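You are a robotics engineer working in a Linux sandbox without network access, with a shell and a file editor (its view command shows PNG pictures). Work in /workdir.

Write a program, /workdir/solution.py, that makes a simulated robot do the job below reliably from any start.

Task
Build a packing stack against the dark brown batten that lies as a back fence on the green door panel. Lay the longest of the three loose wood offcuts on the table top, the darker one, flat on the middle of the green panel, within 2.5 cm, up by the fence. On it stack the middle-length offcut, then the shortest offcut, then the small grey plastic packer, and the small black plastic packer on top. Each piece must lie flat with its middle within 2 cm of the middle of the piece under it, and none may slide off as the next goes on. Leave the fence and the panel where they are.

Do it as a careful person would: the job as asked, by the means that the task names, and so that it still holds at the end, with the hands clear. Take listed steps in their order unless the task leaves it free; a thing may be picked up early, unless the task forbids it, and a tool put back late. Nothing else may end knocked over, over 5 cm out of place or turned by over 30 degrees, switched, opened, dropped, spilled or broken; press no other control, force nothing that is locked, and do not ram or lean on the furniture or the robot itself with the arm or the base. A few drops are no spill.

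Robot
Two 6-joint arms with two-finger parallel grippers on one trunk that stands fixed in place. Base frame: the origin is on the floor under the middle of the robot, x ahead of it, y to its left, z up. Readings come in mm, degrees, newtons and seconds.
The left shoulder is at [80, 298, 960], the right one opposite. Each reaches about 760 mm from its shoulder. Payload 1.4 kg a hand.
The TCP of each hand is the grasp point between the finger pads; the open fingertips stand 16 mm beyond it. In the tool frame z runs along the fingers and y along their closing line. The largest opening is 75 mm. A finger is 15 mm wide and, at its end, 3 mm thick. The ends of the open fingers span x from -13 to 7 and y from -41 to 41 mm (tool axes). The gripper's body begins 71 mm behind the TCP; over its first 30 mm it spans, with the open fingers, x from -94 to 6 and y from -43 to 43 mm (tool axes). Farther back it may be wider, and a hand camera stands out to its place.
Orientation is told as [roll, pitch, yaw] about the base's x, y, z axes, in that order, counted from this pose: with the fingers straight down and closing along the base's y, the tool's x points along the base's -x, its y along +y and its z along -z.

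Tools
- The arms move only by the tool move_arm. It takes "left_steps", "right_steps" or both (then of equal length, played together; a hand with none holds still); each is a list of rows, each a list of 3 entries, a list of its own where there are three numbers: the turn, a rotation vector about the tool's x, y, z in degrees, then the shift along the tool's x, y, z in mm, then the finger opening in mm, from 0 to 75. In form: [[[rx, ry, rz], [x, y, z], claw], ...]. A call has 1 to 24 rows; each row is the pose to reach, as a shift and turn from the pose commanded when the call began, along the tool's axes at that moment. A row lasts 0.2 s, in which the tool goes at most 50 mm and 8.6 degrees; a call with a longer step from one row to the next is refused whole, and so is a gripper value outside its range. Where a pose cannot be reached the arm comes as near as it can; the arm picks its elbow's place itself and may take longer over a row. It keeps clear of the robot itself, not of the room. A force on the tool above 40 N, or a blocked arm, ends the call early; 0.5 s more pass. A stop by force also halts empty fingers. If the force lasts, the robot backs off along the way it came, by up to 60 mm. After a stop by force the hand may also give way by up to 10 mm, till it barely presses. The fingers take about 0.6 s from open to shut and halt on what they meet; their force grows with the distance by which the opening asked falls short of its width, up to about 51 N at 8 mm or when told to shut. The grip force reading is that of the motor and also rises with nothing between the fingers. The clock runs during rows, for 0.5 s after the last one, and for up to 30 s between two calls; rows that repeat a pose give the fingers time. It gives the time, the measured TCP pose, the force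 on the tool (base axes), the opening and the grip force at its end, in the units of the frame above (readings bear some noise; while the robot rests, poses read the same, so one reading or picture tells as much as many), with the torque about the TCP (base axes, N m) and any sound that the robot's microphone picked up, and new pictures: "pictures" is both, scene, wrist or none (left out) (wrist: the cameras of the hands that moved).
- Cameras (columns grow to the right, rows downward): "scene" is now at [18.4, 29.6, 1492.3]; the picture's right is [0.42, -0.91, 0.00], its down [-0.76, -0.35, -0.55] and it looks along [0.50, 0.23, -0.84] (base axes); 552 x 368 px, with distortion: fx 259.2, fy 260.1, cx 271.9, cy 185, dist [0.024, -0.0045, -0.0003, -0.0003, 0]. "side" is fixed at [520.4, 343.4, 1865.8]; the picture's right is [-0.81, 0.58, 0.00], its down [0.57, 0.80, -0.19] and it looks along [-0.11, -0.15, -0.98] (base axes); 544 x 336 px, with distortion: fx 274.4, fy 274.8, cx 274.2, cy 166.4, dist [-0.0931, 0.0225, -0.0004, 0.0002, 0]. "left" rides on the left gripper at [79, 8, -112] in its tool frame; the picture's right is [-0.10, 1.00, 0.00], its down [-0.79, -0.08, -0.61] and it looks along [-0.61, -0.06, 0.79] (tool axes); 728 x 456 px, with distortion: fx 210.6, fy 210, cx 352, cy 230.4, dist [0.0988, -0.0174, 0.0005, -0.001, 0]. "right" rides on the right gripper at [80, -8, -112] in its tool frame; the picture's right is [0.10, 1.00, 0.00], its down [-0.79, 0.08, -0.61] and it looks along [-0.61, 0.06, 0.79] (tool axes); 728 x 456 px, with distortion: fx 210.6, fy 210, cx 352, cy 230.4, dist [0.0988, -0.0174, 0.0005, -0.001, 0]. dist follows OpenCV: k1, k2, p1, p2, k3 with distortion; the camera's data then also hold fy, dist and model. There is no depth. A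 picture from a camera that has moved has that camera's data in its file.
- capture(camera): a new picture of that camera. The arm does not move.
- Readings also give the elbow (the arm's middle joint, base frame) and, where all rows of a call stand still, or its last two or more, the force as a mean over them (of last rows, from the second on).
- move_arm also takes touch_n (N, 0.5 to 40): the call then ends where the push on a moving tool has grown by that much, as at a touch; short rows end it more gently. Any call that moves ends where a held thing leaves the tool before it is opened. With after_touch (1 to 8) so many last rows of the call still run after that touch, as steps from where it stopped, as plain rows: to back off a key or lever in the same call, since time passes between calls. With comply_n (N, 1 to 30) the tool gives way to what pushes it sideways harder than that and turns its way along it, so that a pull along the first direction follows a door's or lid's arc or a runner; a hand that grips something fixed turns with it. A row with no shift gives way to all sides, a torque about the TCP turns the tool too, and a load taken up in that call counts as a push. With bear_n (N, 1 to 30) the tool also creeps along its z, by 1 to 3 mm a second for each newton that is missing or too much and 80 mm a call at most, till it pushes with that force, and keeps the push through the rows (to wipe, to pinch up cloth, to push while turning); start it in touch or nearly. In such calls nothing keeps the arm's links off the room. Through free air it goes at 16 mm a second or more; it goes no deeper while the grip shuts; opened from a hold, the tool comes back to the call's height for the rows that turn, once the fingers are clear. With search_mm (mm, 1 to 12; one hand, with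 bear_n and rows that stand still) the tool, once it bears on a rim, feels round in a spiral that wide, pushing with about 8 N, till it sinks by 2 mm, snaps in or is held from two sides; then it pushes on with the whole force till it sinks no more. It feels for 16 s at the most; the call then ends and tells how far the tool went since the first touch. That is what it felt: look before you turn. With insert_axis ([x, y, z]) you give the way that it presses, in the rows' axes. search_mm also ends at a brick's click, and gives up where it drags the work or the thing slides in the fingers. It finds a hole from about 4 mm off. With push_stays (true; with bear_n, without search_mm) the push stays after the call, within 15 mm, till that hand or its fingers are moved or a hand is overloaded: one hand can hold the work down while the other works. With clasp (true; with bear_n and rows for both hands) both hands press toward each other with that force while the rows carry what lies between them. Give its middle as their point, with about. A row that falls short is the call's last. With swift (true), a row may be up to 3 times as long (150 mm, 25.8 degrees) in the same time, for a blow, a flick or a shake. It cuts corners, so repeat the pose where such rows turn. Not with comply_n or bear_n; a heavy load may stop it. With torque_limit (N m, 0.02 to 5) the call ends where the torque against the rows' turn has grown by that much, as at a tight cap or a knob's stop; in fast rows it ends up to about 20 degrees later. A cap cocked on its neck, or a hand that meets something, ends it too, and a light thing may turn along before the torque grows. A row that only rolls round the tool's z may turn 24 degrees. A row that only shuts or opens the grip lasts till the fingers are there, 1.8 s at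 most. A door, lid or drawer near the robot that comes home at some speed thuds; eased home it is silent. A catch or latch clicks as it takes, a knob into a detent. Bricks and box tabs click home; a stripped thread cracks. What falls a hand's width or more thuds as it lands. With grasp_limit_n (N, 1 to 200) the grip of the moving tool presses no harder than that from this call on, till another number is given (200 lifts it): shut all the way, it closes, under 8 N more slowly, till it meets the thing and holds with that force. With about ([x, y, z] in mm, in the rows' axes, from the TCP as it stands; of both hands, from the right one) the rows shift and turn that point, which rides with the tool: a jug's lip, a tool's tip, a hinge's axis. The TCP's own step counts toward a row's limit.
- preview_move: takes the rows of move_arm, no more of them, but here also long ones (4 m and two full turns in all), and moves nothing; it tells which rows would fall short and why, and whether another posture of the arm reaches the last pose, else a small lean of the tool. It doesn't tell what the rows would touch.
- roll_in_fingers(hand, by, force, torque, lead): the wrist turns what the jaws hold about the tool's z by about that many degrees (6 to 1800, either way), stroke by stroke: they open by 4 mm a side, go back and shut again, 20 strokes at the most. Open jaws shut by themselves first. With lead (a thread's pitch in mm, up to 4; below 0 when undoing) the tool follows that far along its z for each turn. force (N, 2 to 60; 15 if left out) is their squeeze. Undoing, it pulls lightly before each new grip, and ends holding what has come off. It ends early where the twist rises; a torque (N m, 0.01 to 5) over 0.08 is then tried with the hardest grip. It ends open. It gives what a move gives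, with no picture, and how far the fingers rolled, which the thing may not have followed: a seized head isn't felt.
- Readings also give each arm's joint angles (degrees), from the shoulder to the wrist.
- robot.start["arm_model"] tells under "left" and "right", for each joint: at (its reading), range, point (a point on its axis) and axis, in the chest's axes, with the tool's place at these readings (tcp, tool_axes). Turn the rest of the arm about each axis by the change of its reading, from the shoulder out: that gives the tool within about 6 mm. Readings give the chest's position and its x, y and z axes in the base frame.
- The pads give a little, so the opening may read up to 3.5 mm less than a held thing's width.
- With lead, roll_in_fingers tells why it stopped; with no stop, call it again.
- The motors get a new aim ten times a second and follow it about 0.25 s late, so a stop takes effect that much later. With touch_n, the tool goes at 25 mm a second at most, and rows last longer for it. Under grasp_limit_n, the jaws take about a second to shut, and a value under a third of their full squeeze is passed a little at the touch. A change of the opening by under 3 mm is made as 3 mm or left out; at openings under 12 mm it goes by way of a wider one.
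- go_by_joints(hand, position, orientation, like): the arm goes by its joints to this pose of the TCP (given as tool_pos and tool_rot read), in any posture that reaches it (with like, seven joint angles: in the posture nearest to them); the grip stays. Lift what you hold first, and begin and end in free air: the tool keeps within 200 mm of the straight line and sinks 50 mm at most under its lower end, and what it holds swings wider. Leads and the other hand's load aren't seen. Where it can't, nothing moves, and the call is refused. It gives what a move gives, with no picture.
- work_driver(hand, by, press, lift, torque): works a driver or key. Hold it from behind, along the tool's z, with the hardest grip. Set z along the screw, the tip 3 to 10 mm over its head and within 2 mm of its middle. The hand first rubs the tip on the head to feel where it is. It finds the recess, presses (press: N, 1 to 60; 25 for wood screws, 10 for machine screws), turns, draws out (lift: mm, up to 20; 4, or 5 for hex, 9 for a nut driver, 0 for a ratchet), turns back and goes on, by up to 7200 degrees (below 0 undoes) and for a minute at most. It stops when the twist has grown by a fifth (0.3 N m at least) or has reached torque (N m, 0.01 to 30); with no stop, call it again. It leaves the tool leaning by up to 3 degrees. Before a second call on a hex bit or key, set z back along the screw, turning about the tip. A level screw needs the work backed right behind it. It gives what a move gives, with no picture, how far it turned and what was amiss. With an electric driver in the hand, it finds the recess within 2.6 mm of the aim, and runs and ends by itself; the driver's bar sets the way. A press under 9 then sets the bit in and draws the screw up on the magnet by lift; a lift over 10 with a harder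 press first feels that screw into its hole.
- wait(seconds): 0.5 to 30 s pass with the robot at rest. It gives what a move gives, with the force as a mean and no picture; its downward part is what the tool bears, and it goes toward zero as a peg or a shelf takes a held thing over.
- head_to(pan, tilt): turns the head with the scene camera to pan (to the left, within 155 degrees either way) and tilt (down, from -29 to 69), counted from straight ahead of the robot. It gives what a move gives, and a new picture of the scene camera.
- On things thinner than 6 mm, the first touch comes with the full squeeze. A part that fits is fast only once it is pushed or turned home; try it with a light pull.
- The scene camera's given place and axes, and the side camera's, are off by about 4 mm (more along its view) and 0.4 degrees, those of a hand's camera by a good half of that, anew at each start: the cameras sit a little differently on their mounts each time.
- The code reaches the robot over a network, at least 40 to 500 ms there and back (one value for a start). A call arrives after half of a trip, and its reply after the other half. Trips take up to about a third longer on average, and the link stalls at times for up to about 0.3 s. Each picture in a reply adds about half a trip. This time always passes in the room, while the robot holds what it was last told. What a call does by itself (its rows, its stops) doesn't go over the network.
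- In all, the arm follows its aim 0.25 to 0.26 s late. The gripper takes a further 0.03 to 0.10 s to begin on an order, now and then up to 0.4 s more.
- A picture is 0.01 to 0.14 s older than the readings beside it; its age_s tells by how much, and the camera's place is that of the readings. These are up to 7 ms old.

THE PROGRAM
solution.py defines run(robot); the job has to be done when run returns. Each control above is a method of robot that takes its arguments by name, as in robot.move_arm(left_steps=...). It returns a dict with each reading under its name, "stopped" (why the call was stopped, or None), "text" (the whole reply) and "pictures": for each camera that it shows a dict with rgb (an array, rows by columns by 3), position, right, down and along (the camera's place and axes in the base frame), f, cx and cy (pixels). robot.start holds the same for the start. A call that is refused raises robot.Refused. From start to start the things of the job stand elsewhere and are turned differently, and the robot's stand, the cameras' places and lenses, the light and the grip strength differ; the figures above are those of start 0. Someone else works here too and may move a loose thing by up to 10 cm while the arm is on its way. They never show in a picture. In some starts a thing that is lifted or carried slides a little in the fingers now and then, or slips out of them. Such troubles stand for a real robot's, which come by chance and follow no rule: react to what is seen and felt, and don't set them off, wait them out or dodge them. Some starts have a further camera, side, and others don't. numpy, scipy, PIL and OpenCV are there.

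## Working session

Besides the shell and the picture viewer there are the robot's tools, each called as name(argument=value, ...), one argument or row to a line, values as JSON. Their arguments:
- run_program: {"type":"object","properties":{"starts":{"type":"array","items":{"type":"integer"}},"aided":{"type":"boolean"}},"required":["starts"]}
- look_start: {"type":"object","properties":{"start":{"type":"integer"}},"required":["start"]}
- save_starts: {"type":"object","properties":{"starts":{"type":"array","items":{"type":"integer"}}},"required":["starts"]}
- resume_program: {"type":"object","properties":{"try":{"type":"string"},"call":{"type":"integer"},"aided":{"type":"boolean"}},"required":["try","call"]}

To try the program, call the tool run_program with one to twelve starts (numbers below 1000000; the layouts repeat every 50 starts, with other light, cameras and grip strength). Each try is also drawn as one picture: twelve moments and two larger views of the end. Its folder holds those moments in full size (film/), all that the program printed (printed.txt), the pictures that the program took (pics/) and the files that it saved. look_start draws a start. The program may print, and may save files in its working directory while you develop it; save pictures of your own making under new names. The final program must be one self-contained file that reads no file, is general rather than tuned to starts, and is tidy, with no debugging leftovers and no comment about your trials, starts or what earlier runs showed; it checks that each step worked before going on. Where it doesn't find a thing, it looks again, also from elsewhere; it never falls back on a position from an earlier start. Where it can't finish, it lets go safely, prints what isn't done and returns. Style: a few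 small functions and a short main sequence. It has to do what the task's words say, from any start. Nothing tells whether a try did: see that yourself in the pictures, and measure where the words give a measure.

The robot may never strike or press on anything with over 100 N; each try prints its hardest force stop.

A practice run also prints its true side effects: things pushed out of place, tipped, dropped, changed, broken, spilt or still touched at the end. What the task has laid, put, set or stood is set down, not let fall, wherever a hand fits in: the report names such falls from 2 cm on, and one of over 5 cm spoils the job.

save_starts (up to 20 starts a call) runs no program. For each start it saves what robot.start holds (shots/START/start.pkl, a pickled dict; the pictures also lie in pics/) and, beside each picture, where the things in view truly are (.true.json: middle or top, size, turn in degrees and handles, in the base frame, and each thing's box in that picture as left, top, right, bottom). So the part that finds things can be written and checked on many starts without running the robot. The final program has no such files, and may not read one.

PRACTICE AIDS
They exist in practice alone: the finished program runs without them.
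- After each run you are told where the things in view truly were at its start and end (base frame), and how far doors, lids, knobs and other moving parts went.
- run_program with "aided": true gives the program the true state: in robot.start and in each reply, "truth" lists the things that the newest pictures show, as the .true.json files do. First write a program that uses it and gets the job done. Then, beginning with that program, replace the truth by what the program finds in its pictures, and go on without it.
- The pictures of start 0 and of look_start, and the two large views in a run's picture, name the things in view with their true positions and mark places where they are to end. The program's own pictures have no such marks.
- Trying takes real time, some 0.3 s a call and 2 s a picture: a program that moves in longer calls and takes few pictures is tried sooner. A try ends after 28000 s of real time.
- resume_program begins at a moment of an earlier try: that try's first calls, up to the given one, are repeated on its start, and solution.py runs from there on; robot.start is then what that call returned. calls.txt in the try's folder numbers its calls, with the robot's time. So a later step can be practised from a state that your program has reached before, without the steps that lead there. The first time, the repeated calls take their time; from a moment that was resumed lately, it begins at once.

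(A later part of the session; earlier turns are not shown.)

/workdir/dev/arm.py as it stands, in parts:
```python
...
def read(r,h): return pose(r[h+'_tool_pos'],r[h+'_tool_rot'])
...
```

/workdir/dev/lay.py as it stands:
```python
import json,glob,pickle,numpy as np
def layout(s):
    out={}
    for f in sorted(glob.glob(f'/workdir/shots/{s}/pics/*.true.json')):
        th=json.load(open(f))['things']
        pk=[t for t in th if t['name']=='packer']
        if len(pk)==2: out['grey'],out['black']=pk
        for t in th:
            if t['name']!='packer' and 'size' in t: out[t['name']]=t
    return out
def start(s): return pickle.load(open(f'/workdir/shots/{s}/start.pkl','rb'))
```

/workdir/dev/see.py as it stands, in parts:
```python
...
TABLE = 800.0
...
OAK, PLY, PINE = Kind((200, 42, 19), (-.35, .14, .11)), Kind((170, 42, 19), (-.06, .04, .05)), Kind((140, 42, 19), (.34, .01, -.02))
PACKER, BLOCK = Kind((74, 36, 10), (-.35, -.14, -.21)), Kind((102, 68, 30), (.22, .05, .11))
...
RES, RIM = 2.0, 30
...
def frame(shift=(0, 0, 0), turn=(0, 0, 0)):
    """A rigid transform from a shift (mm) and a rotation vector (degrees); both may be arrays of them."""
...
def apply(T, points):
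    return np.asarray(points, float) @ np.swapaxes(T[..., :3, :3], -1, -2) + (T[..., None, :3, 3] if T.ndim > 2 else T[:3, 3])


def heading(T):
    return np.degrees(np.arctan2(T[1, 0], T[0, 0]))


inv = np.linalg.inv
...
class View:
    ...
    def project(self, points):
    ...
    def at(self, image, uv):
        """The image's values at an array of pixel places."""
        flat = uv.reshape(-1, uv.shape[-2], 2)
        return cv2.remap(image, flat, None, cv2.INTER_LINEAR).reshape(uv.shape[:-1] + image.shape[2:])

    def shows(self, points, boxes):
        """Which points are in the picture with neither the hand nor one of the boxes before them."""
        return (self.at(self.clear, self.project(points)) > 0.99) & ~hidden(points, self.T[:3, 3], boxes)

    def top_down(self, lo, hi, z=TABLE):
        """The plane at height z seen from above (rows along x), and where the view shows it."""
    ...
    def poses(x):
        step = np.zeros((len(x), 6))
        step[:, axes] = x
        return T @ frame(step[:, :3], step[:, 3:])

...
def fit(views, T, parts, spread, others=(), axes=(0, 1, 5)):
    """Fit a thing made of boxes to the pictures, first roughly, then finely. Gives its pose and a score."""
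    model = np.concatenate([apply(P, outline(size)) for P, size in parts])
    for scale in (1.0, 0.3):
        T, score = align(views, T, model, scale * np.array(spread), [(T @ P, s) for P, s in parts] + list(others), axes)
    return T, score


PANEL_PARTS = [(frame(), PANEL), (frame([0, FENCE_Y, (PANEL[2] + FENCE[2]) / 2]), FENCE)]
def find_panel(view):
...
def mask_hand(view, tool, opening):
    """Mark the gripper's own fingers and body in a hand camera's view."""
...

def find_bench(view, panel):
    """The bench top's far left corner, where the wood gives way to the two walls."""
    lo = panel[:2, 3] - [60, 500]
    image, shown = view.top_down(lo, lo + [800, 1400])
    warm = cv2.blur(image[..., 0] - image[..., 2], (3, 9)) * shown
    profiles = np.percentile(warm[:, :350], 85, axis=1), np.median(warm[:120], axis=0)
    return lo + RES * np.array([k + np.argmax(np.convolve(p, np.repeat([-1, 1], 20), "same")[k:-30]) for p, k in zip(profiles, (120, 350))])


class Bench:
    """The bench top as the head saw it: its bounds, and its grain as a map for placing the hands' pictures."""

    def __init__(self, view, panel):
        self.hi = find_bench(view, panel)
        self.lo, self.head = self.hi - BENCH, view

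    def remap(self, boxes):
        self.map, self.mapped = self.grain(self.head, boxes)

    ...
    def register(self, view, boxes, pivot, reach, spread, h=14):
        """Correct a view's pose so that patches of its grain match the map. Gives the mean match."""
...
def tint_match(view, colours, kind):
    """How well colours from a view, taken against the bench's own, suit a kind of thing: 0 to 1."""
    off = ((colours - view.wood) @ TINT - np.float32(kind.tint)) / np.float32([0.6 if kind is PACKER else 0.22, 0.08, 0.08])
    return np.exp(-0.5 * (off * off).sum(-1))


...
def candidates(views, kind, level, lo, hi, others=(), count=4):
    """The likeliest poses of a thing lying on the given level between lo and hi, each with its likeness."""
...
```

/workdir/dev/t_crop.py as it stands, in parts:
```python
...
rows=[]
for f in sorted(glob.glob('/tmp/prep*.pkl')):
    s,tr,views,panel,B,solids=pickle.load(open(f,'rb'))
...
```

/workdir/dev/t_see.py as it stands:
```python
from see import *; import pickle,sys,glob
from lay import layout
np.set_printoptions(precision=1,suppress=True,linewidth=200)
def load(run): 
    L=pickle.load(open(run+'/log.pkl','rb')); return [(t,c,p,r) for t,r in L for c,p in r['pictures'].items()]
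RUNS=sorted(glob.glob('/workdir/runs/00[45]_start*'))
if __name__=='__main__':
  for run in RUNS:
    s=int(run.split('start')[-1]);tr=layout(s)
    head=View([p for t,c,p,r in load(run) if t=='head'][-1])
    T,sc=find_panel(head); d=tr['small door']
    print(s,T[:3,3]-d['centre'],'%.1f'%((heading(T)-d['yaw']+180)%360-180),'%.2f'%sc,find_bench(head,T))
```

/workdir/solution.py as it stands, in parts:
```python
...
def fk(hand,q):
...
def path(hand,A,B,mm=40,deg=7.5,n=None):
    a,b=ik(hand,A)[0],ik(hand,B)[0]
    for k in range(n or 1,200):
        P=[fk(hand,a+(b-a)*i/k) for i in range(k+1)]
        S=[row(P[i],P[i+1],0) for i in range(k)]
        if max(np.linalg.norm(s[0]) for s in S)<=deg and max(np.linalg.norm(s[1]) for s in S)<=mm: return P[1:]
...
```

View /workdir/v/a.png

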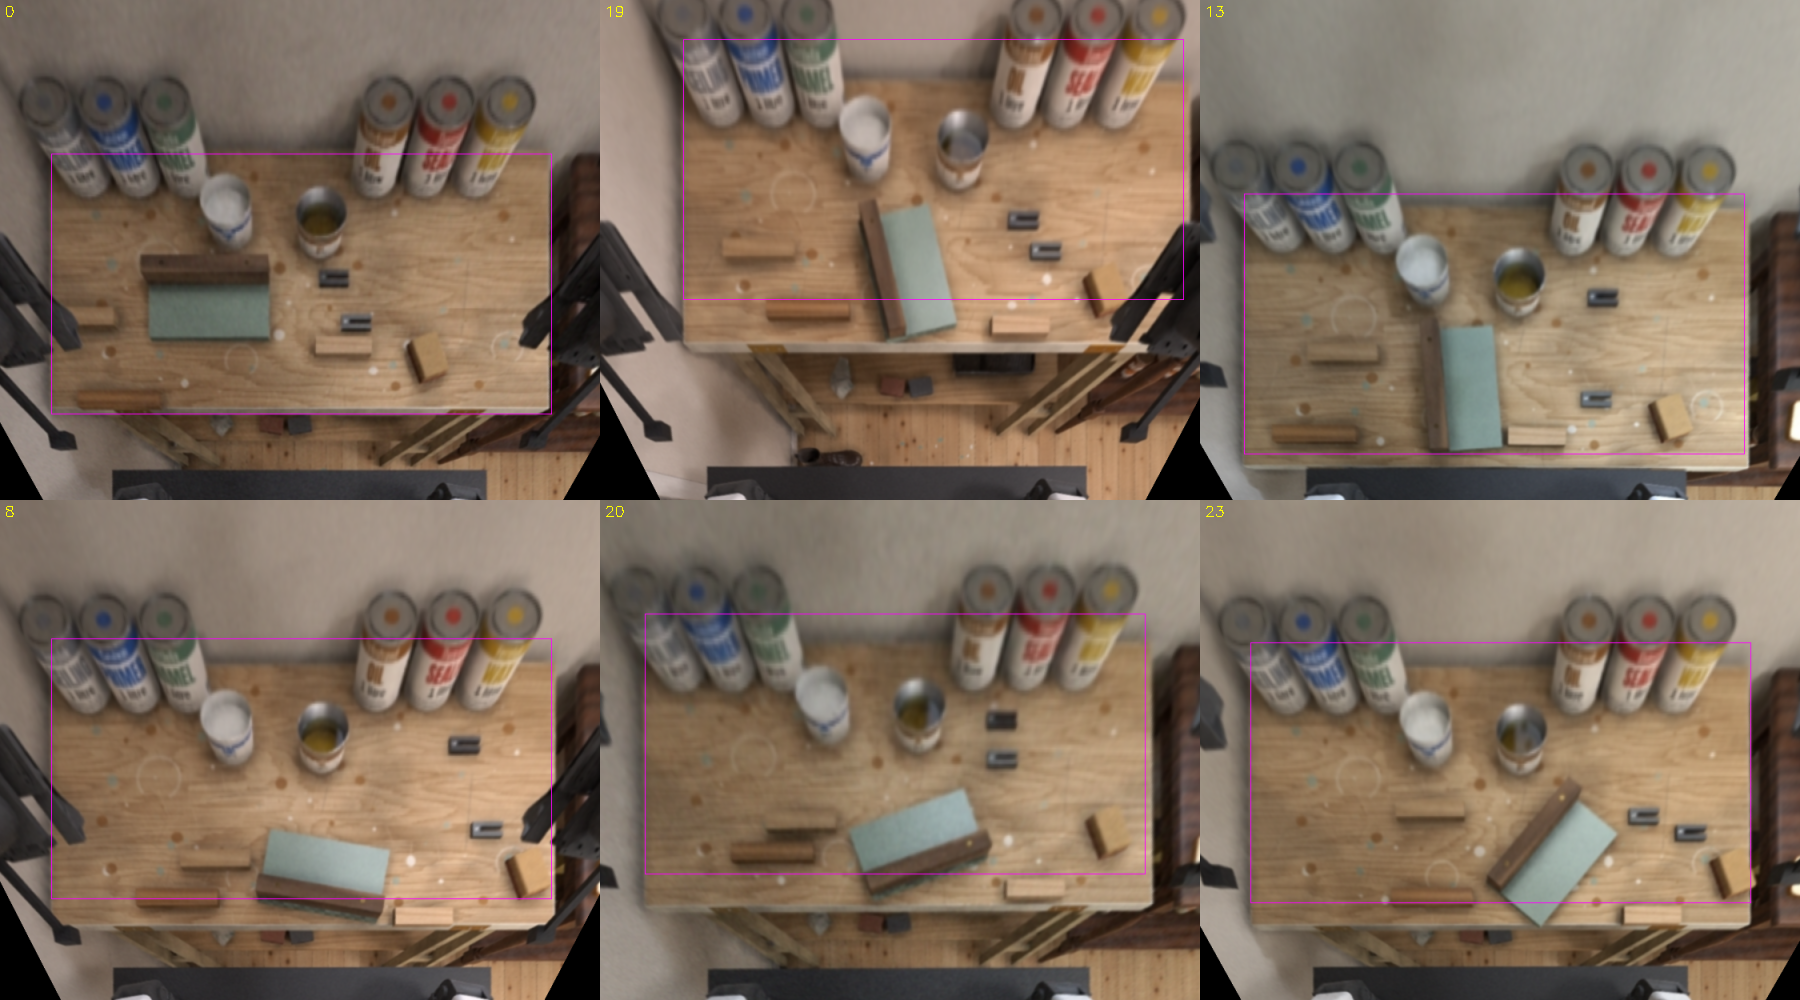

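```bash
cd /workdir/dev && python3 - <<'E'
s=open('see.py').read()
a=s.index('def find_bench'); b=s.index('class Bench')
s=s[:a]+'''def find_bench(view, panel):
    """The bench top's far left corner, where the wood gives way to the two walls."""
    def drop(profile, first):
        return first + np.argmax(np.convolve(profile, np.repeat([-1, 1], 15), "same")[first:-30])

    lo = panel[:2, 3] - [60, 500]
    image = view.top_down(lo, lo + [800, 1400])[0]
    warm = image[..., 0] - image[..., 2]
    left = drop(np.median(warm[:120], axis=0), 350)
    return lo + RES * np.array([drop(np.percentile(warm[:, max(left - 380, 0):left - 220], 70, axis=1), 140), left])


'''+s[b:]
s=s.replace("np.float32([0.6 if kind is PACKER else 0.22, 0.08, 0.08])","np.float32([0.6 if kind is PACKER else 0.3, 0.09, 0.1])")
open('see.py','w').write(s)
E
export OMP_NUM_THREADS=1 OPENBLAS_NUM_THREADS=1; python3 t_find.py
```

```text
0 [ 320.7 -628.8] [970.7 621.2]  0.55 0.50 0.61 0.53 7s
  74: 2.0/1.3 bla2 1.8/1.2 gre3 1.0/0.8 gre12  74: 1.8/1.2 gre3 1.4/0.8 bla205 1.0/0.8 gre12  140: 1.7/1.4 pin2 0.6/0.9 san216 0.6/0.7 san136  102: 1.0/0.8 san5 0.6/0.5 san18 0.6/0.4 san9  200: 1.0/0.9 oak2 0.8/0.6 oak7 0.6/0.6 oak17  170: 1.4/1.1 ply2 1.1/0.9 ply87 0.8/0.8 oak114   49s
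19 [ 497.6 -711. ] [1147.6  539. ]  0.53 0.63 0.49 0.60 7s
  74: 2.1/1.3 bla2 1.9/1.3 gre0 1.9/0.8 gre1  74: 1.9/1.3 gre0 1.5/0.9 gre6 1.4/0.7 gre7  140: 1.4/1.2 pin1 0.8/0.7 san166 0.7/0.7 san138  102: 1.0/0.5 san0 1.0/0.8 san0 0.6/0.5 san32  200: 1.4/1.0 oak3 0.9/0.7 oak18 0.7/0.6 oak31  170: 1.2/0.8 ply5 0.9/0.6 oak100 0.8/0.6 ply149   52s
3 [ 335.7 -594.2] [985.7 655.8]  0.50 0.53 0.58 0.55 7s
  74: 1.9/1.3 bla5 1.6/1.2 gre4 1.2/0.8 ply471  74: 1.6/1.2 gre4 1.2/0.8 ply423 1.2/0.8 ply471  140: 1.9/1.8 pin5 1.2/0.9 san65 1.1/1.0 san46  102: 1.1/1.0 san7 0.6/0.7 san30 0.6/0.5 san11  200: 1.2/1.1 oak4 1.1/0.7 oak3 0.9/0.8 oak26  170: 1.3/1.2 ply3 0.7/0.7 oak232 0.5/0.7 old108   44s
8 [ 287.3 -630.8] [937.3 619.2]  0.64 0.63 0.63 0.59 7s
  74: 2.1/1.5 bla5 1.6/1.3 gre4 1.6/0.8 gre4  74: 1.6/1.3 gre4 1.6/0.8 gre4 1.2/0.8 ply489  140: 1.8/1.6 pin1 0.9/0.9 san94 0.8/0.8 san83  102: 1.0/0.9 san6 0.8/0.7 san26 0.8/0.7 san25  200: 1.2/1.1 oak1 0.9/0.7 oak12 0.7/0.6 oak20  170: 1.4/1.2 ply1 0.7/0.7 oak240 0.6/0.7 oak114   45s
1 [ 248.5 -619.9] [898.5 630.1]  0.67 0.55 0.65 0.52 6s
  74: 1.9/1.3 bla6 1.9/0.8 gre9 1.9/1.3 gre9  74: 1.9/1.3 gre9 1.9/0.8 gre9 1.1/0.8 ply410  140: 1.8/1.5 pin4 1.0/0.8 pin22 0.8/0.8 pin19  102: 1.8/1.3 san8 1.1/0.8 san22 1.0/0.9 san9  200: 1.2/0.8 oak2 0.7/0.5 oak28 0.7/0.6 oak28  170: 1.3/1.0 ply3 0.8/0.7 ply335 0.8/0.7 ply334   44s
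10 [ 274.8 -617. ] [924.8 633. ]  0.66 0.64 0.65 0.61 7s
  74: 1.6/1.2 bla2 1.6/1.2 gre3 1.1/0.7 bla328  74: 1.6/1.2 gre3 1.1/0.7 ply408 1.1/0.7 bla328  140: 1.6/1.4 pin1 1.1/0.9 san121 0.9/0.8 san112  102: 1.0/0.9 san1 0.8/0.6 san12 0.6/0.6 san30  200: 1.3/1.2 oak0 0.8/0.7 oak20 0.8/0.9 oak24  170: 1.6/1.4 ply0 0.8/0.7 oak81 0.6/0.7 ply100   45s
13 [ 182.5 -610. ] [832.5 640. ]  0.60 0.44 0.60 0.49 6s
  74: 2.1/1.3 bla0 2.1/0.8 bla0 1.4/1.1 gre1  74: 1.4/0.7 gre1 1.4/1.1 gre1 0.9/0.6 gre6  140: 1.8/1.8 pin2 0.9/0.9 san117 0.8/1.0 san117  102: 1.0/0.8 san4 0.8/0.5 san12 0.6/0.5 san25  200: 1.3/1.1 oak5 0.9/0.7 oak17 0.8/0.6 oak19  170: 1.6/1.2 ply4 0.8/0.9 oak112 0.7/0.8 old148   44s
2 [ 240.4 -626.8] [890.4 623.2]  0.61 0.45 0.56 0.48 7s
  74: 2.1/1.4 bla3 1.5/1.1 gre1 1.1/0.8 ply360  74: 1.5/1.1 gre1 1.2/0.7 ply278 1.1/0.8 ply360  140: 1.7/1.6 pin1 0.9/0.8 san106 0.8/0.7 pin19  102: 1.3/1.1 san1 1.0/0.7 san21 1.0/0.7 san15  200: 1.3/1.0 oak1 0.8/0.6 oak23 0.8/0.7 oak21  170: 1.3/1.1 ply2 0.8/0.7 old181 0.5/0.7 oak138   46s
20 [ 338.8 -612.6] [988.8 637.4]  0.52 0.44 0.54 0.46 8s
  74: 1.9/1.3 bla5 1.8/1.2 gre3 1.8/0.7 gre3  74: 1.8/1.2 gre3 1.8/0.7 gre3 1.3/0.7 gre9  140: 1.6/1.4 pin2 1.0/0.7 pin143 0.7/0.8 old139  102: 0.9/0.7 pin225 0.6/0.5 pin206 0.6/0.5 pin247  200: 1.1/1.0 oak4 0.9/0.7 oak16 0.7/0.6 oak19  170: 1.2/0.9 ply3 0.8/0.8 oak140 0.6/0.7 oak114   48s
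23 [ 282.4 -627.3] [932.4 622.7]  0.63 0.58 0.67 0.55 7s
  74: 1.8/1.3 bla2 1.8/0.8 bla2 1.7/1.3 gre2  74: 1.7/1.3 gre2 1.7/0.8 gre2 1.2/0.7 ply428  140: 1.7/1.6 pin1 1.0/0.8 pin16 0.8/0.9 pin157  102: 1.5/1.3 san2 1.4/0.8 san2 0.9/0.7 san28  200: 1.0/0.8 oak5 0.6/0.5 oak23 0.6/0.5 oak20  170: 1.2/0.8 ply2 0.8/0.7 oak371 0.7/0.7 oak189   45s
31 [ 257.9 -632.1] [907.9 617.9]  0.56 0.46 0.59 0.47 7s
  74: 1.7/1.2 bla6 1.5/1.2 gre5 1.5/0.8 gre5  74: 1.5/0.8 gre4 1.0/1.2 gre12 0.8/0.6 gre14  140: 1.7/1.6 pin3 0.8/0.8 san109 0.7/0.8 pin13  102: 1.0/0.9 san7 0.9/0.5 san5 0.7/0.5 san22  200: 1.1/1.0 oak6 0.9/0.7 oak23 0.7/0.6 oak36  170: 1.1/0.9 ply5 0.8/0.7 oak150 0.7/0.7 oak159   45s
5 [ 296.7 -620.1] [946.7 629.9]  0.61 0.53 0.65 0.56 6s
  74: 2.1/1.3 bla4 1.6/1.1 gre2 1.2/0.8 ply315  74: 1.6/1.1 gre2 1.3/0.8 ply394 1.2/0.8 ply315  140: 1.8/1.6 pin2 1.1/0.8 san86 1.1/0.8 san100  102: 1.2/0.7 san23 1.0/0.8 san3 0.8/0.6 san26  200: 1.0/0.9 oak11 0.9/0.6 oak30 0.7/0.6 oak6  170: 1.2/0.8 ply3 0.7/0.7 oak189 0.7/0.7 oak185   42s
```

```bash
cd /workdir/dev && cat > move.py <<'E'


class Trouble(Exception):
    """A step did not go as meant; the job goes on from a fresh look."""


def turn(axis, angle):
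    return frame(turn=np.multiply.outer(angle, np.eye(3)[axis]))


def raised(T, height):
    return frame(np.multiply.outer(height, [0, 0, 1])) @ T


def apart(A, B):
    """Distance (mm) and angle (degrees) between two poses."""
    D = inv(A) @ B
    return np.linalg.norm(D[:3, 3]), np.degrees(Rot.from_matrix(D[:3, :3]).magnitude())


def between(A, B, mm):
    """Poses on the straight way from A to B, close enough together for one row each."""
    D = inv(A) @ B
    steps = int(max(np.divide(apart(A, B), [mm, mm / 4]))) + 1
    t = np.arange(1, steps + 1)[:, None] / steps
    return list(A @ frame(t * D[:3, 3], t * Rot.from_matrix(D[:3, :3]).as_rotvec(degrees=True)))


SHOULDER = {"left": np.array([60.0, 300, 960]), "right": np.array([60.0, -300, 960])}
UPPER, FORE, WRIST, HAND, OFFSET, KINK = 264.0, 252.3, 74.0, 166.3, 44.0, 13.7
LOWER_STOPS, UPPER_STOPS = np.array([[-140, -85, 14, -85, -86, -117], [140, 115, 155, 87, 86, 117]])


def joints(side, T):
    """Azimuth, shoulder, elbow bend, wrist pitch, swing and roll for tool poses; the bend is 0 out of reach."""
    x, z = T[..., :3, 0], T[..., :3, 2]
    c = T[..., :3, 3] - OFFSET * x - HAND * z - SHOULDER[side]
    azimuth = np.arctan2(c[..., 1], c[..., 0])
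    local = turn(2, -np.degrees(azimuth)) @ T
    lean, swing = np.arctan2(local[..., 0, 2], -local[..., 2, 2]), np.arcsin(local[..., 1, 2].clip(-1, 1))
    out, up = np.hypot(c[..., 0], c[..., 1]) - 20 - WRIST * np.sin(lean), c[..., 2] + WRIST * np.cos(lean)
    bend = np.arccos(((out ** 2 + up ** 2 - UPPER ** 2 - FORE ** 2) / (2 * UPPER * FORE)).clip(-1, 1))
    shoulder = np.arctan2(out, up) - np.arctan2(FORE * np.sin(bend), UPPER + FORE * np.cos(bend))
    local = turn(1, np.degrees(lean)) @ local
    roll = np.arctan2(local[..., 0, 1], -local[..., 0, 0])
    return np.degrees(np.stack([azimuth, shoulder, bend, np.pi - lean - shoulder - bend - np.radians(KINK), swing, roll], -1))


def tool_at(side, q):
    azimuth, shoulder, bend, pitch, swing, roll = np.moveaxis(np.asarray(q, float), -1, 0)
    arm = frame(SHOULDER[side]) @ turn(2, azimuth) @ frame([20, 0, 0]) @ turn(1, shoulder) @ frame([0, 0, UPPER]) @ turn(1, bend) @ frame([0, 0, FORE])
    return arm @ turn(1, pitch + KINK) @ frame([0, 0, WRIST]) @ turn(0, -swing) @ turn(2, roll) @ frame([OFFSET, 0, HAND])


def within_reach(side, T):
    return tool_at(side, joints(side, T).clip(LOWER_STOPS, UPPER_STOPS))


class Hand:
    """One arm. Its readings are off by `error`, which pictures measure, and it trails its command."""

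    def __init__(self, robot, side):
        self.robot, self.side = robot, side
        self.error, self.opening = frame(), 75
        self.read(robot.start)
        self.command = self.reading
        self.given_eye = self.eye = inv(self.reading) @ View(robot.start["pictures"][side]).T

    def read(self, reply):
        self.reading = frame(reply[self.side + "_tool_pos"], Rot.from_euler("xyz", reply[self.side + "_tool_rot"], degrees=True).as_rotvec(degrees=True)) @ turn(1, 180)
        self.width = reply[self.side + "_gripper_width"]

    @property
    def pose(self):
        return self.reading @ self.error

    def send(self, commands, mm=25, **options):
        """Run through commanded poses, as far as they can be reached."""
        rows = [self.command]
        for T in commands:
            rows += between(rows[-1], within_reach(self.side, T), mm)
        for first in range(1, len(rows), 24):
            steps = inv(self.command) @ np.array(rows[first:first + 24])
            steps = [[Rot.from_matrix(D[:3, :3]).as_rotvec(degrees=True).tolist(), D[:3, 3].tolist(), float(self.opening)] for D in steps]
            reply = self.robot.move_arm(**{self.side + "_steps": steps}, **options)
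            self.read(reply)
            self.command = rows[first:first + 24][-1]
            if reply["stopped"] or "out of reach" in reply["text"]:
                self.command = self.reading
                raise Trouble(f"the {self.side} arm stopped: {reply['stopped'] or 'out of reach'}")

    def follow(self, poses, mm=25):
        self.send([T @ inv(self.error) for T in poses], mm)

    def settle(self, target, tolerance=2.0, tries=5, mm=12):
        """Lead the command past the target by as much as the arm trails it, till the tool is there."""
        goal = within_reach(self.side, target @ inv(self.error))
        for _ in range(tries):
            distance, angle = apart(self.reading, goal)
            note('settle', (self.reading - goal)[:3, 3], angle, 'lead', (self.command - self.reading)[:3, 3])  #dbg
            if max(distance, 1.5 * angle) < tolerance or apart(self.command, self.reading)[0] > 35:
                break
            self.send([goal @ inv(self.reading) @ self.command], mm)

    def set_opening(self, opening):
        self.opening = opening
        self.send([self.command] * 3)

    def picture(self):
        view = View(self.robot.capture(camera=self.side)["pictures"][self.side])
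        self.reading = view.T @ inv(self.given_eye)
        view.T = self.pose @ self.eye
        mask_hand(view, self.pose, self.width)
        return view
E
cat > tail.py <<'E'


import pickle as _pk, sys as _sys, traceback as _tb, time as _time
np.set_printoptions(precision=1, suppress=True, linewidth=200)
_LOG, _OUT = [], []
def note(*a):
    _OUT.append('[%d %.0f] ' % (len(_LOG), _Proxy.clock) + ' '.join('%.2f' % x if isinstance(x, (float, np.floating)) else str(x) for x in a))
    if _Proxy.echo: print(_OUT[-1])
class _Proxy:
    clock, echo = 0, False
    def __init__(s, robot): s._r, s.start, s.Refused = robot, robot.start, robot.Refused
    def __getattr__(s, n):
        def call(**k):
            r = getattr(s._r, n)(**k)
            _Proxy.clock = r.get('clock', _Proxy.clock)
            c = dict(r); c['pictures'] = {a: dict(p, rgb=cv2.imencode('.png', p['rgb'])[1]) for a, p in r['pictures'].items()}
            _LOG.append((n, k, c))
            if r['stopped']: note('STOPPED', r['stopped'])
            return r
        return call
_run = run
def run(robot):
    t0 = _time.time()
    try: _run(_Proxy(robot))
    except Exception: print(_tb.format_exc()[-900:])
    finally:
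        note('real time', _time.time() - t0)
        _pk.dump((robot.start, _LOG), open('log.pkl', 'wb')); open('notes.txt', 'w').write('\n'.join(_OUT))
E
cat > exp4.py <<'E'


def run(robot):
    H={s:Hand(robot,s) for s in SHOULDER}
    for s,h in H.items():
        h.follow(tool_at(s,np.linspace(joints(s,h.pose),[5*np.sign(SHOULDER[s][1]),-35,82,45,0,0],12)),40)
    r=robot.head_to(pan=0,tilt=58); head=View(r['pictures']['scene']); tr=r['truth']
    panel=find_panel(head)[0]; B=Bench(head,panel); solids=[(panel@P,sz) for P,sz in PANEL_PARTS]; B.remap(solids)
    off=panel[:3,3]-[t for t in tr if t['name']=='small door'][0]['centre']
    def look(h):
        v=h.picture()
        for reach,sp in ((24,[6,6,5,2.5,2.5,2.5]),(6,[2,2,2,.8,.8,.8]),(3,[1,1,1,.4,.4,.4])): q=B.register(v,solids,h.pose[:3,3],reach,sp)
        if q>.25: h.error=inv(h.reading)@v.T@inv(h.eye)
        note('look',q,(h.pose-h.reading)[:3,3],apart(h.pose,h.reading)[1]); return v
    pk=[t for t in tr if t['name']=='packer']
    for s,t,kind in (('right',pk[0],PACKER),('right',pk[1],PACKER),('left',[t for t in tr if t['name'].startswith('ply')][0],PLY)):
        h=H[s]; c=np.array(t['centre'])+off; d=c-SHOULDER[s]; az=np.degrees(np.arctan2(d[1],d[0]))
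        def tool(c):
            for tilt in (25,35,45,52):
                T=frame(c+[0,0,kind.size[2]/2+2],[0,0,az])@turn(1,-tilt)@turn(2,-90)@turn(1,180)@frame([2,0,-15])
                if joints(s,T)[2]>25: break
            return T
        T=tool(c); h.opening=0
        h.follow(tool_at(s,np.linspace(joints(s,h.pose),joints(s,within_reach(s,raised(T,90))),16)),30)
        v=look(h); h.settle(raised(T,40),4); v=look(h)
        P,sc,_=candidates([v],kind,TABLE,c[:2]-60,c[:2]+60,solids,2)[0]; note('found',P[:3,3]-c,sc,heading(P))
        T=tool(P[:3,3]); h.settle(raised(T,6)); look(h); h.settle(raised(T,4))
        h.send([raised(h.command,-18)],8); v=look(h); note('pressed',(h.pose-T)[:3,3],'F',_LOG[-2][2][s+'_force'])
        pull=frame(-70*np.array([np.cos(np.radians(az)),np.sin(np.radians(az)),0]))
        h.send([pull@h.command],10); v=look(h); note('pulled',(h.pose-T)[:3,3],'F',_LOG[-2][2][s+'_force'])
        h.send([raised(h.command,70)],15); v=look(h)
        Q,sc,_=candidates([v],kind,TABLE,c[:2]-110,c[:2]+60,solids,2)[0]; note('moved',(Q-P)[:3,3],sc,heading(Q))
        h.follow(tool_at(s,np.linspace(joints(s,h.pose),[5*np.sign(SHOULDER[s][1]),-5,82,45,0,0],12)),40)
E
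cat see.py move.py exp4.py tail.py > ../solution.py && cd .. && python3 - <<'E'
import sys; sys.path.insert(0,'dev')
import solution as S, arm, numpy as np
for i in range(5):
    q=np.random.uniform([-60,-30,20,-60,-60,-110],[60,90,130,80,60,110])
    print(abs(S.tool_at('left',q)-arm.fk('left',q)).max().round(6),abs(S.joints('left',S.tool_at('left',q))-q).max().round(6))
E
```

```text
0.0 0.0
0.0 0.0
0.0 0.0
0.0 0.0
0.0 0.0
```

run_program(
  starts=[20,19],
  aided=true,
)

```text
start 20: the program ran to its end; ended at 91 s after 58 calls; force stops 0; side effects: none; picture: runs/006_start20/film.png
truly, at the start (base frame, mm): oak offcut middle [455.0, 305.0, 809.0], turned -90.0 degrees; small door middle [473.0, -49.0, 808.0], turned 109.0 degrees; plywood offcut middle [530.0, 236.0, 809.0], turned -90.0 degrees; pine offcut middle [364.0, -331.0, 809.0], turned -90.0 degrees; packer middle [686.0, -257.0, 805.0], turned -90.0 degrees; packer middle [780.0, -256.0, 805.0], turned -90.0 degrees; first old screw head middle [449.0, -164.0, 851.0], turned to 0.0 degrees (shut 0.0, open 360.0); old batten middle [415.0, -69.0, 833.0], turned 109.0 degrees; second old screw head middle [382.0, 25.0, 851.0], turned to 0.0 degrees (shut 0.0, open 360.0)
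truly, at the end (base frame, mm): oak offcut middle [396.0, 322.0, 809.0], turned -109.0 degrees; small door middle [473.0, -49.0, 808.0], turned 109.0 degrees; plywood offcut middle [574.0, 182.0, 809.0], turned -89.0 degrees; pine offcut middle [364.0, -331.0, 809.0], turned -90.0 degrees; packer middle [631.0, -259.0, 805.0], turned -90.0 degrees; packer middle [714.0, -255.0, 805.0], turned -90.0 degrees; sanding block middle [499.0, -510.0, 815.0], turned -160.0 degrees; old batten middle [415.0, -69.0, 833.0], turned 109.0 degrees; paint pot middle [780.0, 170.0, 833.0], turned -90.0 degrees
truly, parts that move: first old screw head turns from 0 (shut) to 360 (open) degrees: 0 at the start, 0 to 0 on the way, 0 at the end; second old screw head turns from 0 (shut) to 360 (open) degrees: 0 at the start, 0 to 0 on the way, 0 at the end
in run
    try: _run(_Proxy(robot))
         ~~~~^^^^^^^^^^^^^^^
  File "solution.py", line 485, in run
    h.follow(tool_at(s,np.linspace(joints(s,h.pose),[5*np.sign(SHOULDER[s][1]),-5,82,45,0,0],12)),40)
    ~~~~~~~~^^^^^^^^^^^^^^^^^^^^^^^^^^^^^^^^^^^^^^^^^^^^^^^^^^^^^^^^^^^^^^^^^^^^^^^^^^^^^^^^^^^^^^^^^
  File "solution.py", line 431, in follow
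    self.send([T @ inv(self.error) for T in poses], mm)
    ~~~~~~~~~^^^^^^^^^^^^^^^^^^^^^^^^^^^^^^^^^^^^^^^^^^
  File "solution.py", line 423, in send
    reply = self.robot.move_arm(**{self.side + "_steps": steps}, **options)
  File "solution.py", line 499, in call
    r = getattr(s._r, n)(**k)
           ~~~~~~~~~~~~^^
Refused: row 2 steps farther than a row can; nothing moved

start 19: the program ran to its end; ended at 99 s after 60 calls; force stops 0; side effects: none; picture: runs/006_start19/film.png
truly, at the start (base frame, mm): oak offcut middle [554.0, 216.0, 809.0], turned -90.0 degrees; small door middle [643.0, -26.0, 808.0], turned 13.0 degrees; plywood offcut middle [700.0, 335.0, 809.0], turned -90.0 degrees; pine offcut middle [515.0, -300.0, 809.0], turned -90.0 degrees; packer middle [703.0, -367.0, 805.0], turned -90.0 degrees; packer middle [778.0, -312.0, 805.0], turned -90.0 degrees; back door lever middle [-11.0, 586.0, 1021.0], turned to -0.0 degrees (shut 0.0, open 40.0); old batten middle [629.0, 33.0, 833.0], turned 13.0 degrees; sanding block middle [600.0, -508.0, 815.0], turned -160.0 degrees
truly, at the end (base frame, mm): oak offcut middle [554.0, 216.0, 809.0], turned -90.0 degrees; small door middle [643.0, -26.0, 808.0], turned 13.0 degrees; plywood offcut middle [652.0, 336.0, 809.0], turned -65.0 degrees; pine offcut middle [515.0, -300.0, 809.0], turned -90.0 degrees; packer middle [648.0, -359.0, 805.0], turned -90.0 degrees; packer middle [764.0, -311.0, 805.0], turned -90.0 degrees; sanding block middle [600.0, -508.0, 815.0], turned -160.0 degrees; first old screw head middle [532.0, 10.0, 851.0], turned to 0.0 degrees (shut 0.0, open 360.0); old batten middle [629.0, 33.0, 833.0], turned 13.0 degrees
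truly, parts that move: back door lever turns from 0 (shut) to 40 (open) degrees: -0 at the start, -0 to -0 on the way, -0 at the end; first old screw head turns from 0 (shut) to 360 (open) degrees: 0 at the start, 0 to 0 on the way, 0 at the end
```

```bash
cd /workdir && cat runs/006_start20/notes.txt; echo; echo; grep -v settle runs/006_start19/notes.txt
```

```text
[6 16] look 0.29 [7.5 4.4 0.1] 1.88
[6 16] settle [ 5.5  3.4 54.2] 1.73 lead [ 1.9  1.2 -3.9]
[7 18] settle [ 1.3  2.3 -2.6] 0.71 lead [ 0.6 -1.  -1.2]
[8 18] look 0.26 [ 7.5  8.  -0.9] 2.10
[8 18] found [5.1 0.4 0. ] 1.23 89.90
[8 18] settle [-4.7  5.7 29.8] 0.81 lead [ 1.6 -1.2 -0.7]
[9 21] settle [4.1 0.2 8.1] 0.73 lead [-2.5 -1.5 -8.8]
[10 22] settle [-0.3 -0.5 -1. ] 0.09 lead [-2.3 -1.  -7.8]
[11 22] look 0.22 [ 7.5  8.  -0.8] 2.10
[11 22] settle [-1.3 -0.1  0.2] 0.10 lead [-1.4 -1.4 -6.9]
[13 24] look 0.21 [ 7.5  8.1 -0.5] 2.10
[13 24] pressed [6.9 0.4 2.8] F [-5.1, -0.2, 4.2]
[15 28] look 0.21 [ 7.5  8.1 -0.1] 2.10
[15 28] pulled [-51.3  -3.6   2.6] F [4.7, -0.1, 1.3]
[17 30] look 0.26 [ 7.5  8.1 -0.9] 2.10
[17 30] moved [-55.2  -1.    0. ] 1.16 90.05
[20 39] look 0.12 [ 7.6  8.  -0.1] 2.10
[20 39] settle [-36.2  -0.6 -38.9] 12.92 lead [ -1.3   0.9 -11.3]
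[21 42] settle [ 0.3 -0.9 -6.2] 1.34 lead [ 1.   1.9 -5. ]
[22 42] settle [ -1.2  -0.  -14.1] 1.12 lead [2.3 1.9 9.1]
[23 44] settle [ 0.5  0.7 -3.7] 0.04 lead [ 1.7  1.2 12.9]
[24 44] look 0.12 [7.4 8.  1.6] 2.10
[24 44] found [5.7 0.1 0. ] 1.54 89.96
[24 44] settle [-5.7  0.7 31.1] 0.27 lead [ 2.2  1.1 12. ]
[25 46] settle [ 1.9 -0.7 15.3] 1.13 lead [ 0.4  1.7 -3.2]
[26 47] settle [1.3 0.7 5.2] 0.54 lead [-1.   1.  -8.4]
[27 48] settle [1.  0.2 3.4] 0.44 lead [ -2.    0.8 -11.7]
[28 49] settle [1.7 0.6 2.2] 0.67 lead [ -3.8   0.1 -13.9]
[30 50] look 0.13 [7.4 8.  1.6] 2.10
[30 50] settle [-0.1  0.3  3.1] 0.38 lead [ -3.8  -0.1 -14.9]
[31 52] settle [ 0.8 -1.4  4.2] 0.35 lead [ -4.7   1.3 -19. ]
[32 53] settle [1.9 0.  4. ] 0.54 lead [ -6.6   1.3 -23. ]
[33 54] settle [2.6 0.  3.5] 0.86 lead [ -9.4   1.3 -26.3]
[34 55] settle [ 3.6 -0.3  3.7] 1.43 lead [-13.3   1.3 -29.9]
[37 58] look 0.11 [7.4 8.  1.9] 2.10
[37 58] pressed [3.5 1.9 5.4] F [-6.3, 0.2, 5.6]
[39 60] look 0.13 [7.3 8.  2.1] 2.10
[39 60] pulled [-56.6  -0.5   4.9] F [6.7, 0.3, 1.8]
[41 63] look 0.16 [7.5 8.  0.9] 2.10
[41 63] moved [-65.7   1.9   0. ] 1.41 90.47
[44 72] look 0.31 [ 7.  8. -6.] 4.58
[44 72] settle [ 5.8 10.3 45.4] 4.30 lead [ 1.1 -2.3 -1.5]
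[45 75] settle [ 2.9 -0.8  6.3] 0.70 lead [-1.7 -1.6 -7.6]
[46 76] settle [-0.9  0.3 -2.2] 0.18 lead [-0.9 -2.  -5.3]
[47 76] look 0.29 [ 6.7  8.2 -6.2] 4.58
[47 76] found [-54.3  42.5   0.5] 0.66 143.72
[47 76] settle [ 53.7 -42.5  31.3] 0.54 lead [-1.4 -1.5 -5.5]
[48 79] settle [-2.8 -2.1 -7.9] 1.59 lead [1.4 0.6 2.4]
[49 80] settle [ 0.3 -0.  -0.2] 0.31 lead [1.  0.6 2.7]
[50 80] look 0.30 [ 6.6  5.6 -6.8] 4.73
[50 80] settle [ 0.7 -2.4  1.6] 0.78 lead [0.5 0.6 2.5]
[51 82] settle [ 0.4 -0.1  0.9] 0.64 lead [0.1 0.7 1.6]
[53 84] look 0.29 [ 7.7  6.  -5.5] 4.80
[53 84] pressed [ 4.8 -0.5 -5.1] F [0.1, -0.8, 2.8]
[55 87] look 0.17 [ 7.8  6.  -5.3] 4.80
[55 87] pulled [-58.9   8.9  -5.9] F [5.2, -0.6, -0.5]
[57 89] look 0.28 [ 6.9  7.6 -5.8] 4.71
[57 89] moved [ 59.2 -81.3   0. ] 0.85 90.22
[57 89] real time 130.08

[6 16] look 0.50 [10.2  3.4 -7.9] 1.71
[9 20] look 0.49 [11.9  3.2 -9.2] 1.87
[9 20] found [ 1.3 -0.1  0. ] 1.46 89.53
[13 25] look 0.49 [12.3  2.1 -8.1] 1.81
[17 29] look 0.46 [12.5  2.1 -7.8] 1.81
[17 29] pressed [ 6.8 -0.7 -2.5] F [2.4, -0.2, 3.8]
[19 32] look 0.35 [13.2  4.3 -6.7] 1.83
[19 32] pulled [-51.2   8.   -2.1] F [6.3, -1.0, 1.1]
[21 35] look 0.47 [12.4  2.6 -8. ] 1.80
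[21 35] moved [-54.5   7.2   0. ] 1.31 90.24
[24 43] look 0.37 [12.2 -0.4 -9.5] 1.64
[27 47] look 0.40 [ 15.4  -1.4 -10.8] 1.84
[27 47] found [ 2.8 -0.7  0. ] 1.56 90.01
[32 53] look 0.40 [ 15.4  -1.5 -10.8] 1.84
[34 55] look 0.38 [ 15.4  -1.4 -10.1] 1.58
[34 55] pressed [ 3.5  0.9 -2.2] F [-10.4, 1.1, 2.6]
[36 58] look 0.28 [ 15.5   1.7 -11.4] 1.27
[36 58] pulled [-61.7   6.3 -12.8] F [7.8, -0.2, -1.3]
[38 61] look 0.41 [ 13.9   2.8 -10.4] 1.64
[38 61] moved [-14.5   1.5   0. ] 1.47 89.54
[42 73] look 0.40 [ 9.7 10.9 -7.8] 2.94
[46 78] look 0.42 [12.4 10.8 -9.1] 3.04
[46 78] found [-2.3 23.9  0.5] 0.91 85.17
[52 85] look 0.47 [12.7  9.1 -8. ] 2.97
[55 88] look 0.46 [12.9  9.3 -7.5] 2.97
[55 88] pressed [ 6.9  0.3 -0.8] F [-3.7, 0.3, 2.8]
[57 92] look 0.39 [12.9 10.3 -8.8] 2.67
[57 92] pulled [-51.8  -0.1  -2.2] F [6.3, 1.0, 0.8]
[59 94] look 0.46 [ 12.   10.4 -10. ] 2.67
[59 94] moved [-8.1 28.6  0. ] 0.52 95.62
[60 99] real time 129.80
```

View /workdir/runs/006_start20/film.png

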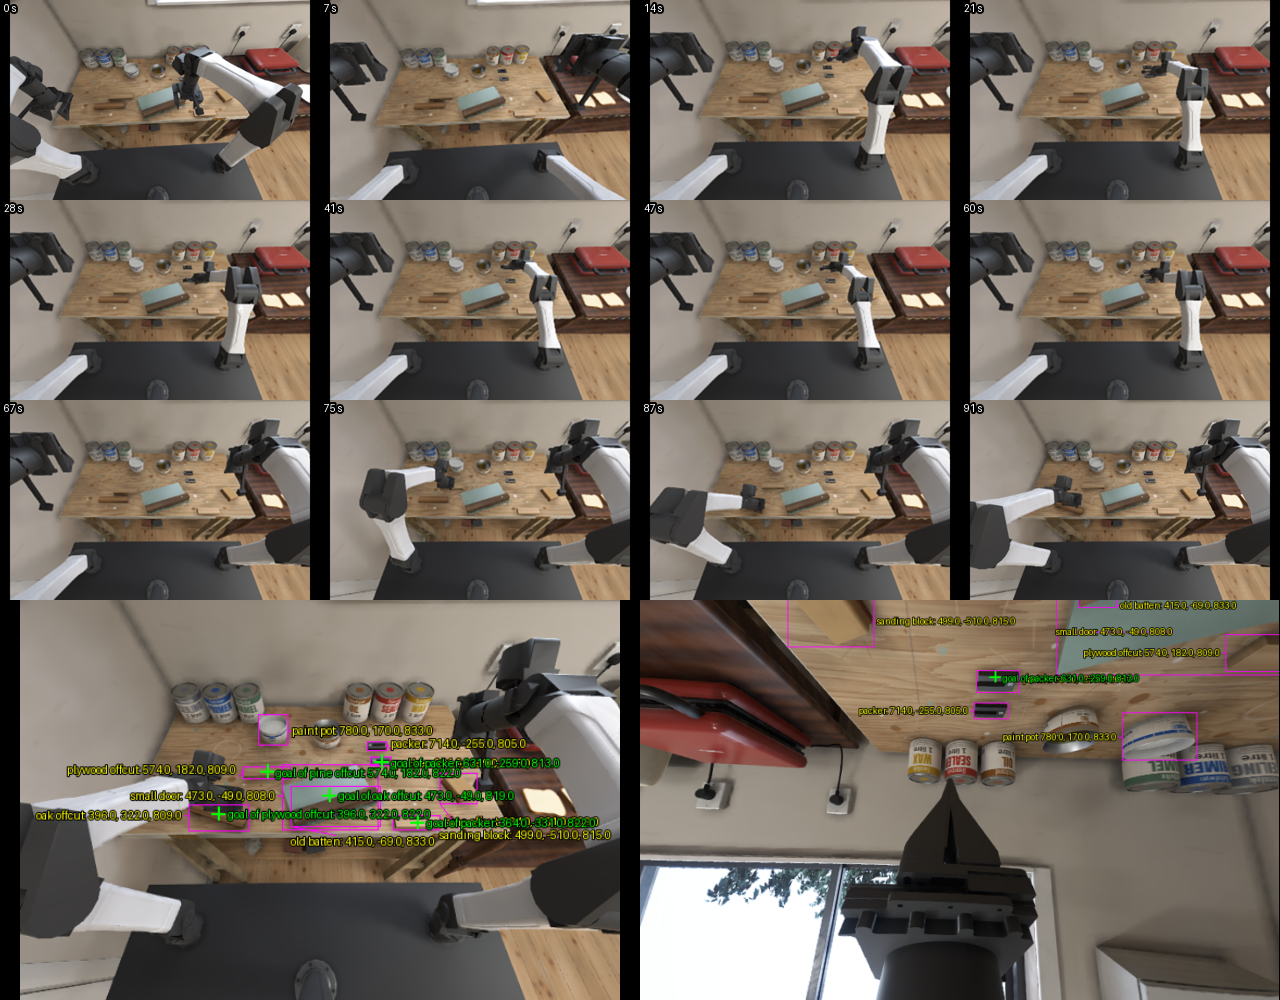

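```bash
cd /workdir/dev && export OMP_NUM_THREADS=1 OPENBLAS_NUM_THREADS=1 && cat > t_col.py <<'E'
from t_see import *
np.set_printoptions(precision=2,suppress=True)
for f in sorted(glob.glob('/tmp/prep*.pkl')):
    s,tr,views,panel,B,solids=pickle.load(open(f,'rb')); tr=layout(s)
    off=panel[:2,3]-tr['small door']['centre'][:2]; res=[]
    for n in('grey','black'):
        t=tr[n]
        T=frame([*(np.array(t['centre'][:2])+off),805],[0,0,t['yaw']])
        T,sc=fit(views,T,[(frame(),t['size'])],[4,4,2],solids)
        g=np.array([[x,y,5] for x in np.linspace(-28,28,15) for y in (-13,-11,11,13)])
        out=[]
        for k,v in enumerate(views):
            P=apply(T,g)[None]; ok=v.shows(P,solids)[0]
            if ok.mean()<.7 or np.linalg.norm(T[:3,3]-v.T[:3,3])>3*(v.T[2,3]-800): out.append([np.nan]*3); continue
            c=v.at(v.log,v.project(P))[0][ok]-v.wood
            m=np.median(c,0); out.append([m.mean(),m[1]-(m[0]+m[2])/2,m[2]-m[0]])
        res.append(out)
    d=np.subtract(*res); print(s,'bright',d[:,0],'green',d[:,1]*10,'blue',d[:,2]*10)
E
python3 t_col.py
```

```text
0 bright [0.34 0.34 0.13 0.29 0.36] green [0.19 0.02 0.18 0.39 0.2 ] blue [ 0.16  0.82  0.11 -0.14  0.6 ]
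1 bright [0.22 0.17  nan 0.32 0.34] green [0.13 0.22  nan 0.21 0.24] blue [ 0.26 -0.12   nan  0.38  0.05]
10 bright [0.14 0.1   nan 0.29 0.39] green [0.19 0.12  nan 0.23 0.22] blue [ 0.01 -0.5    nan -0.17 -0.  ]
13 bright [0.3   nan  nan 0.42  nan] green [0.18  nan  nan 0.29  nan] blue [0.38  nan  nan 1.35  nan]
19 bright [0.16 0.26 0.09 0.31  nan] green [0.15 0.08 0.06 0.29  nan] blue [-0.21  0.08 -0.15  0.95   nan]
2 bright [0.57  nan  nan 0.63  nan] green [0.33  nan  nan 0.29  nan] blue [1.08  nan  nan 1.08  nan]
20 bright [0.5  0.25 0.24 0.27 0.49] green [-0.06 -0.1   0.05  0.26  0.07] blue [1.37 1.35 0.56 1.02 1.09]
23 bright [0.09 0.27  nan 0.06 0.17] green [0.05 0.17  nan 0.06 0.19] blue [-0.01  0.14   nan -0.32 -0.21]
3 bright [ 0.1   0.12   nan -0.02 -0.02] green [0.03 0.15  nan 0.28 0.27] blue [ 0.15  0.46   nan -0.47 -0.46]
31 bright [0.19 0.01  nan  nan 0.13] green [0.05 0.18  nan  nan 0.22] blue [ 0.38 -0.37   nan   nan -0.21]
5 bright [0.26 0.2   nan 0.47 0.4 ] green [0.31 0.02  nan 0.16 0.22] blue [0.46 0.28  nan 0.39 0.68]
8 bright [0.36  nan  nan 0.58  nan] green [0.13  nan  nan 0.16  nan] blue [0.77  nan  nan 2.32  nan]
```

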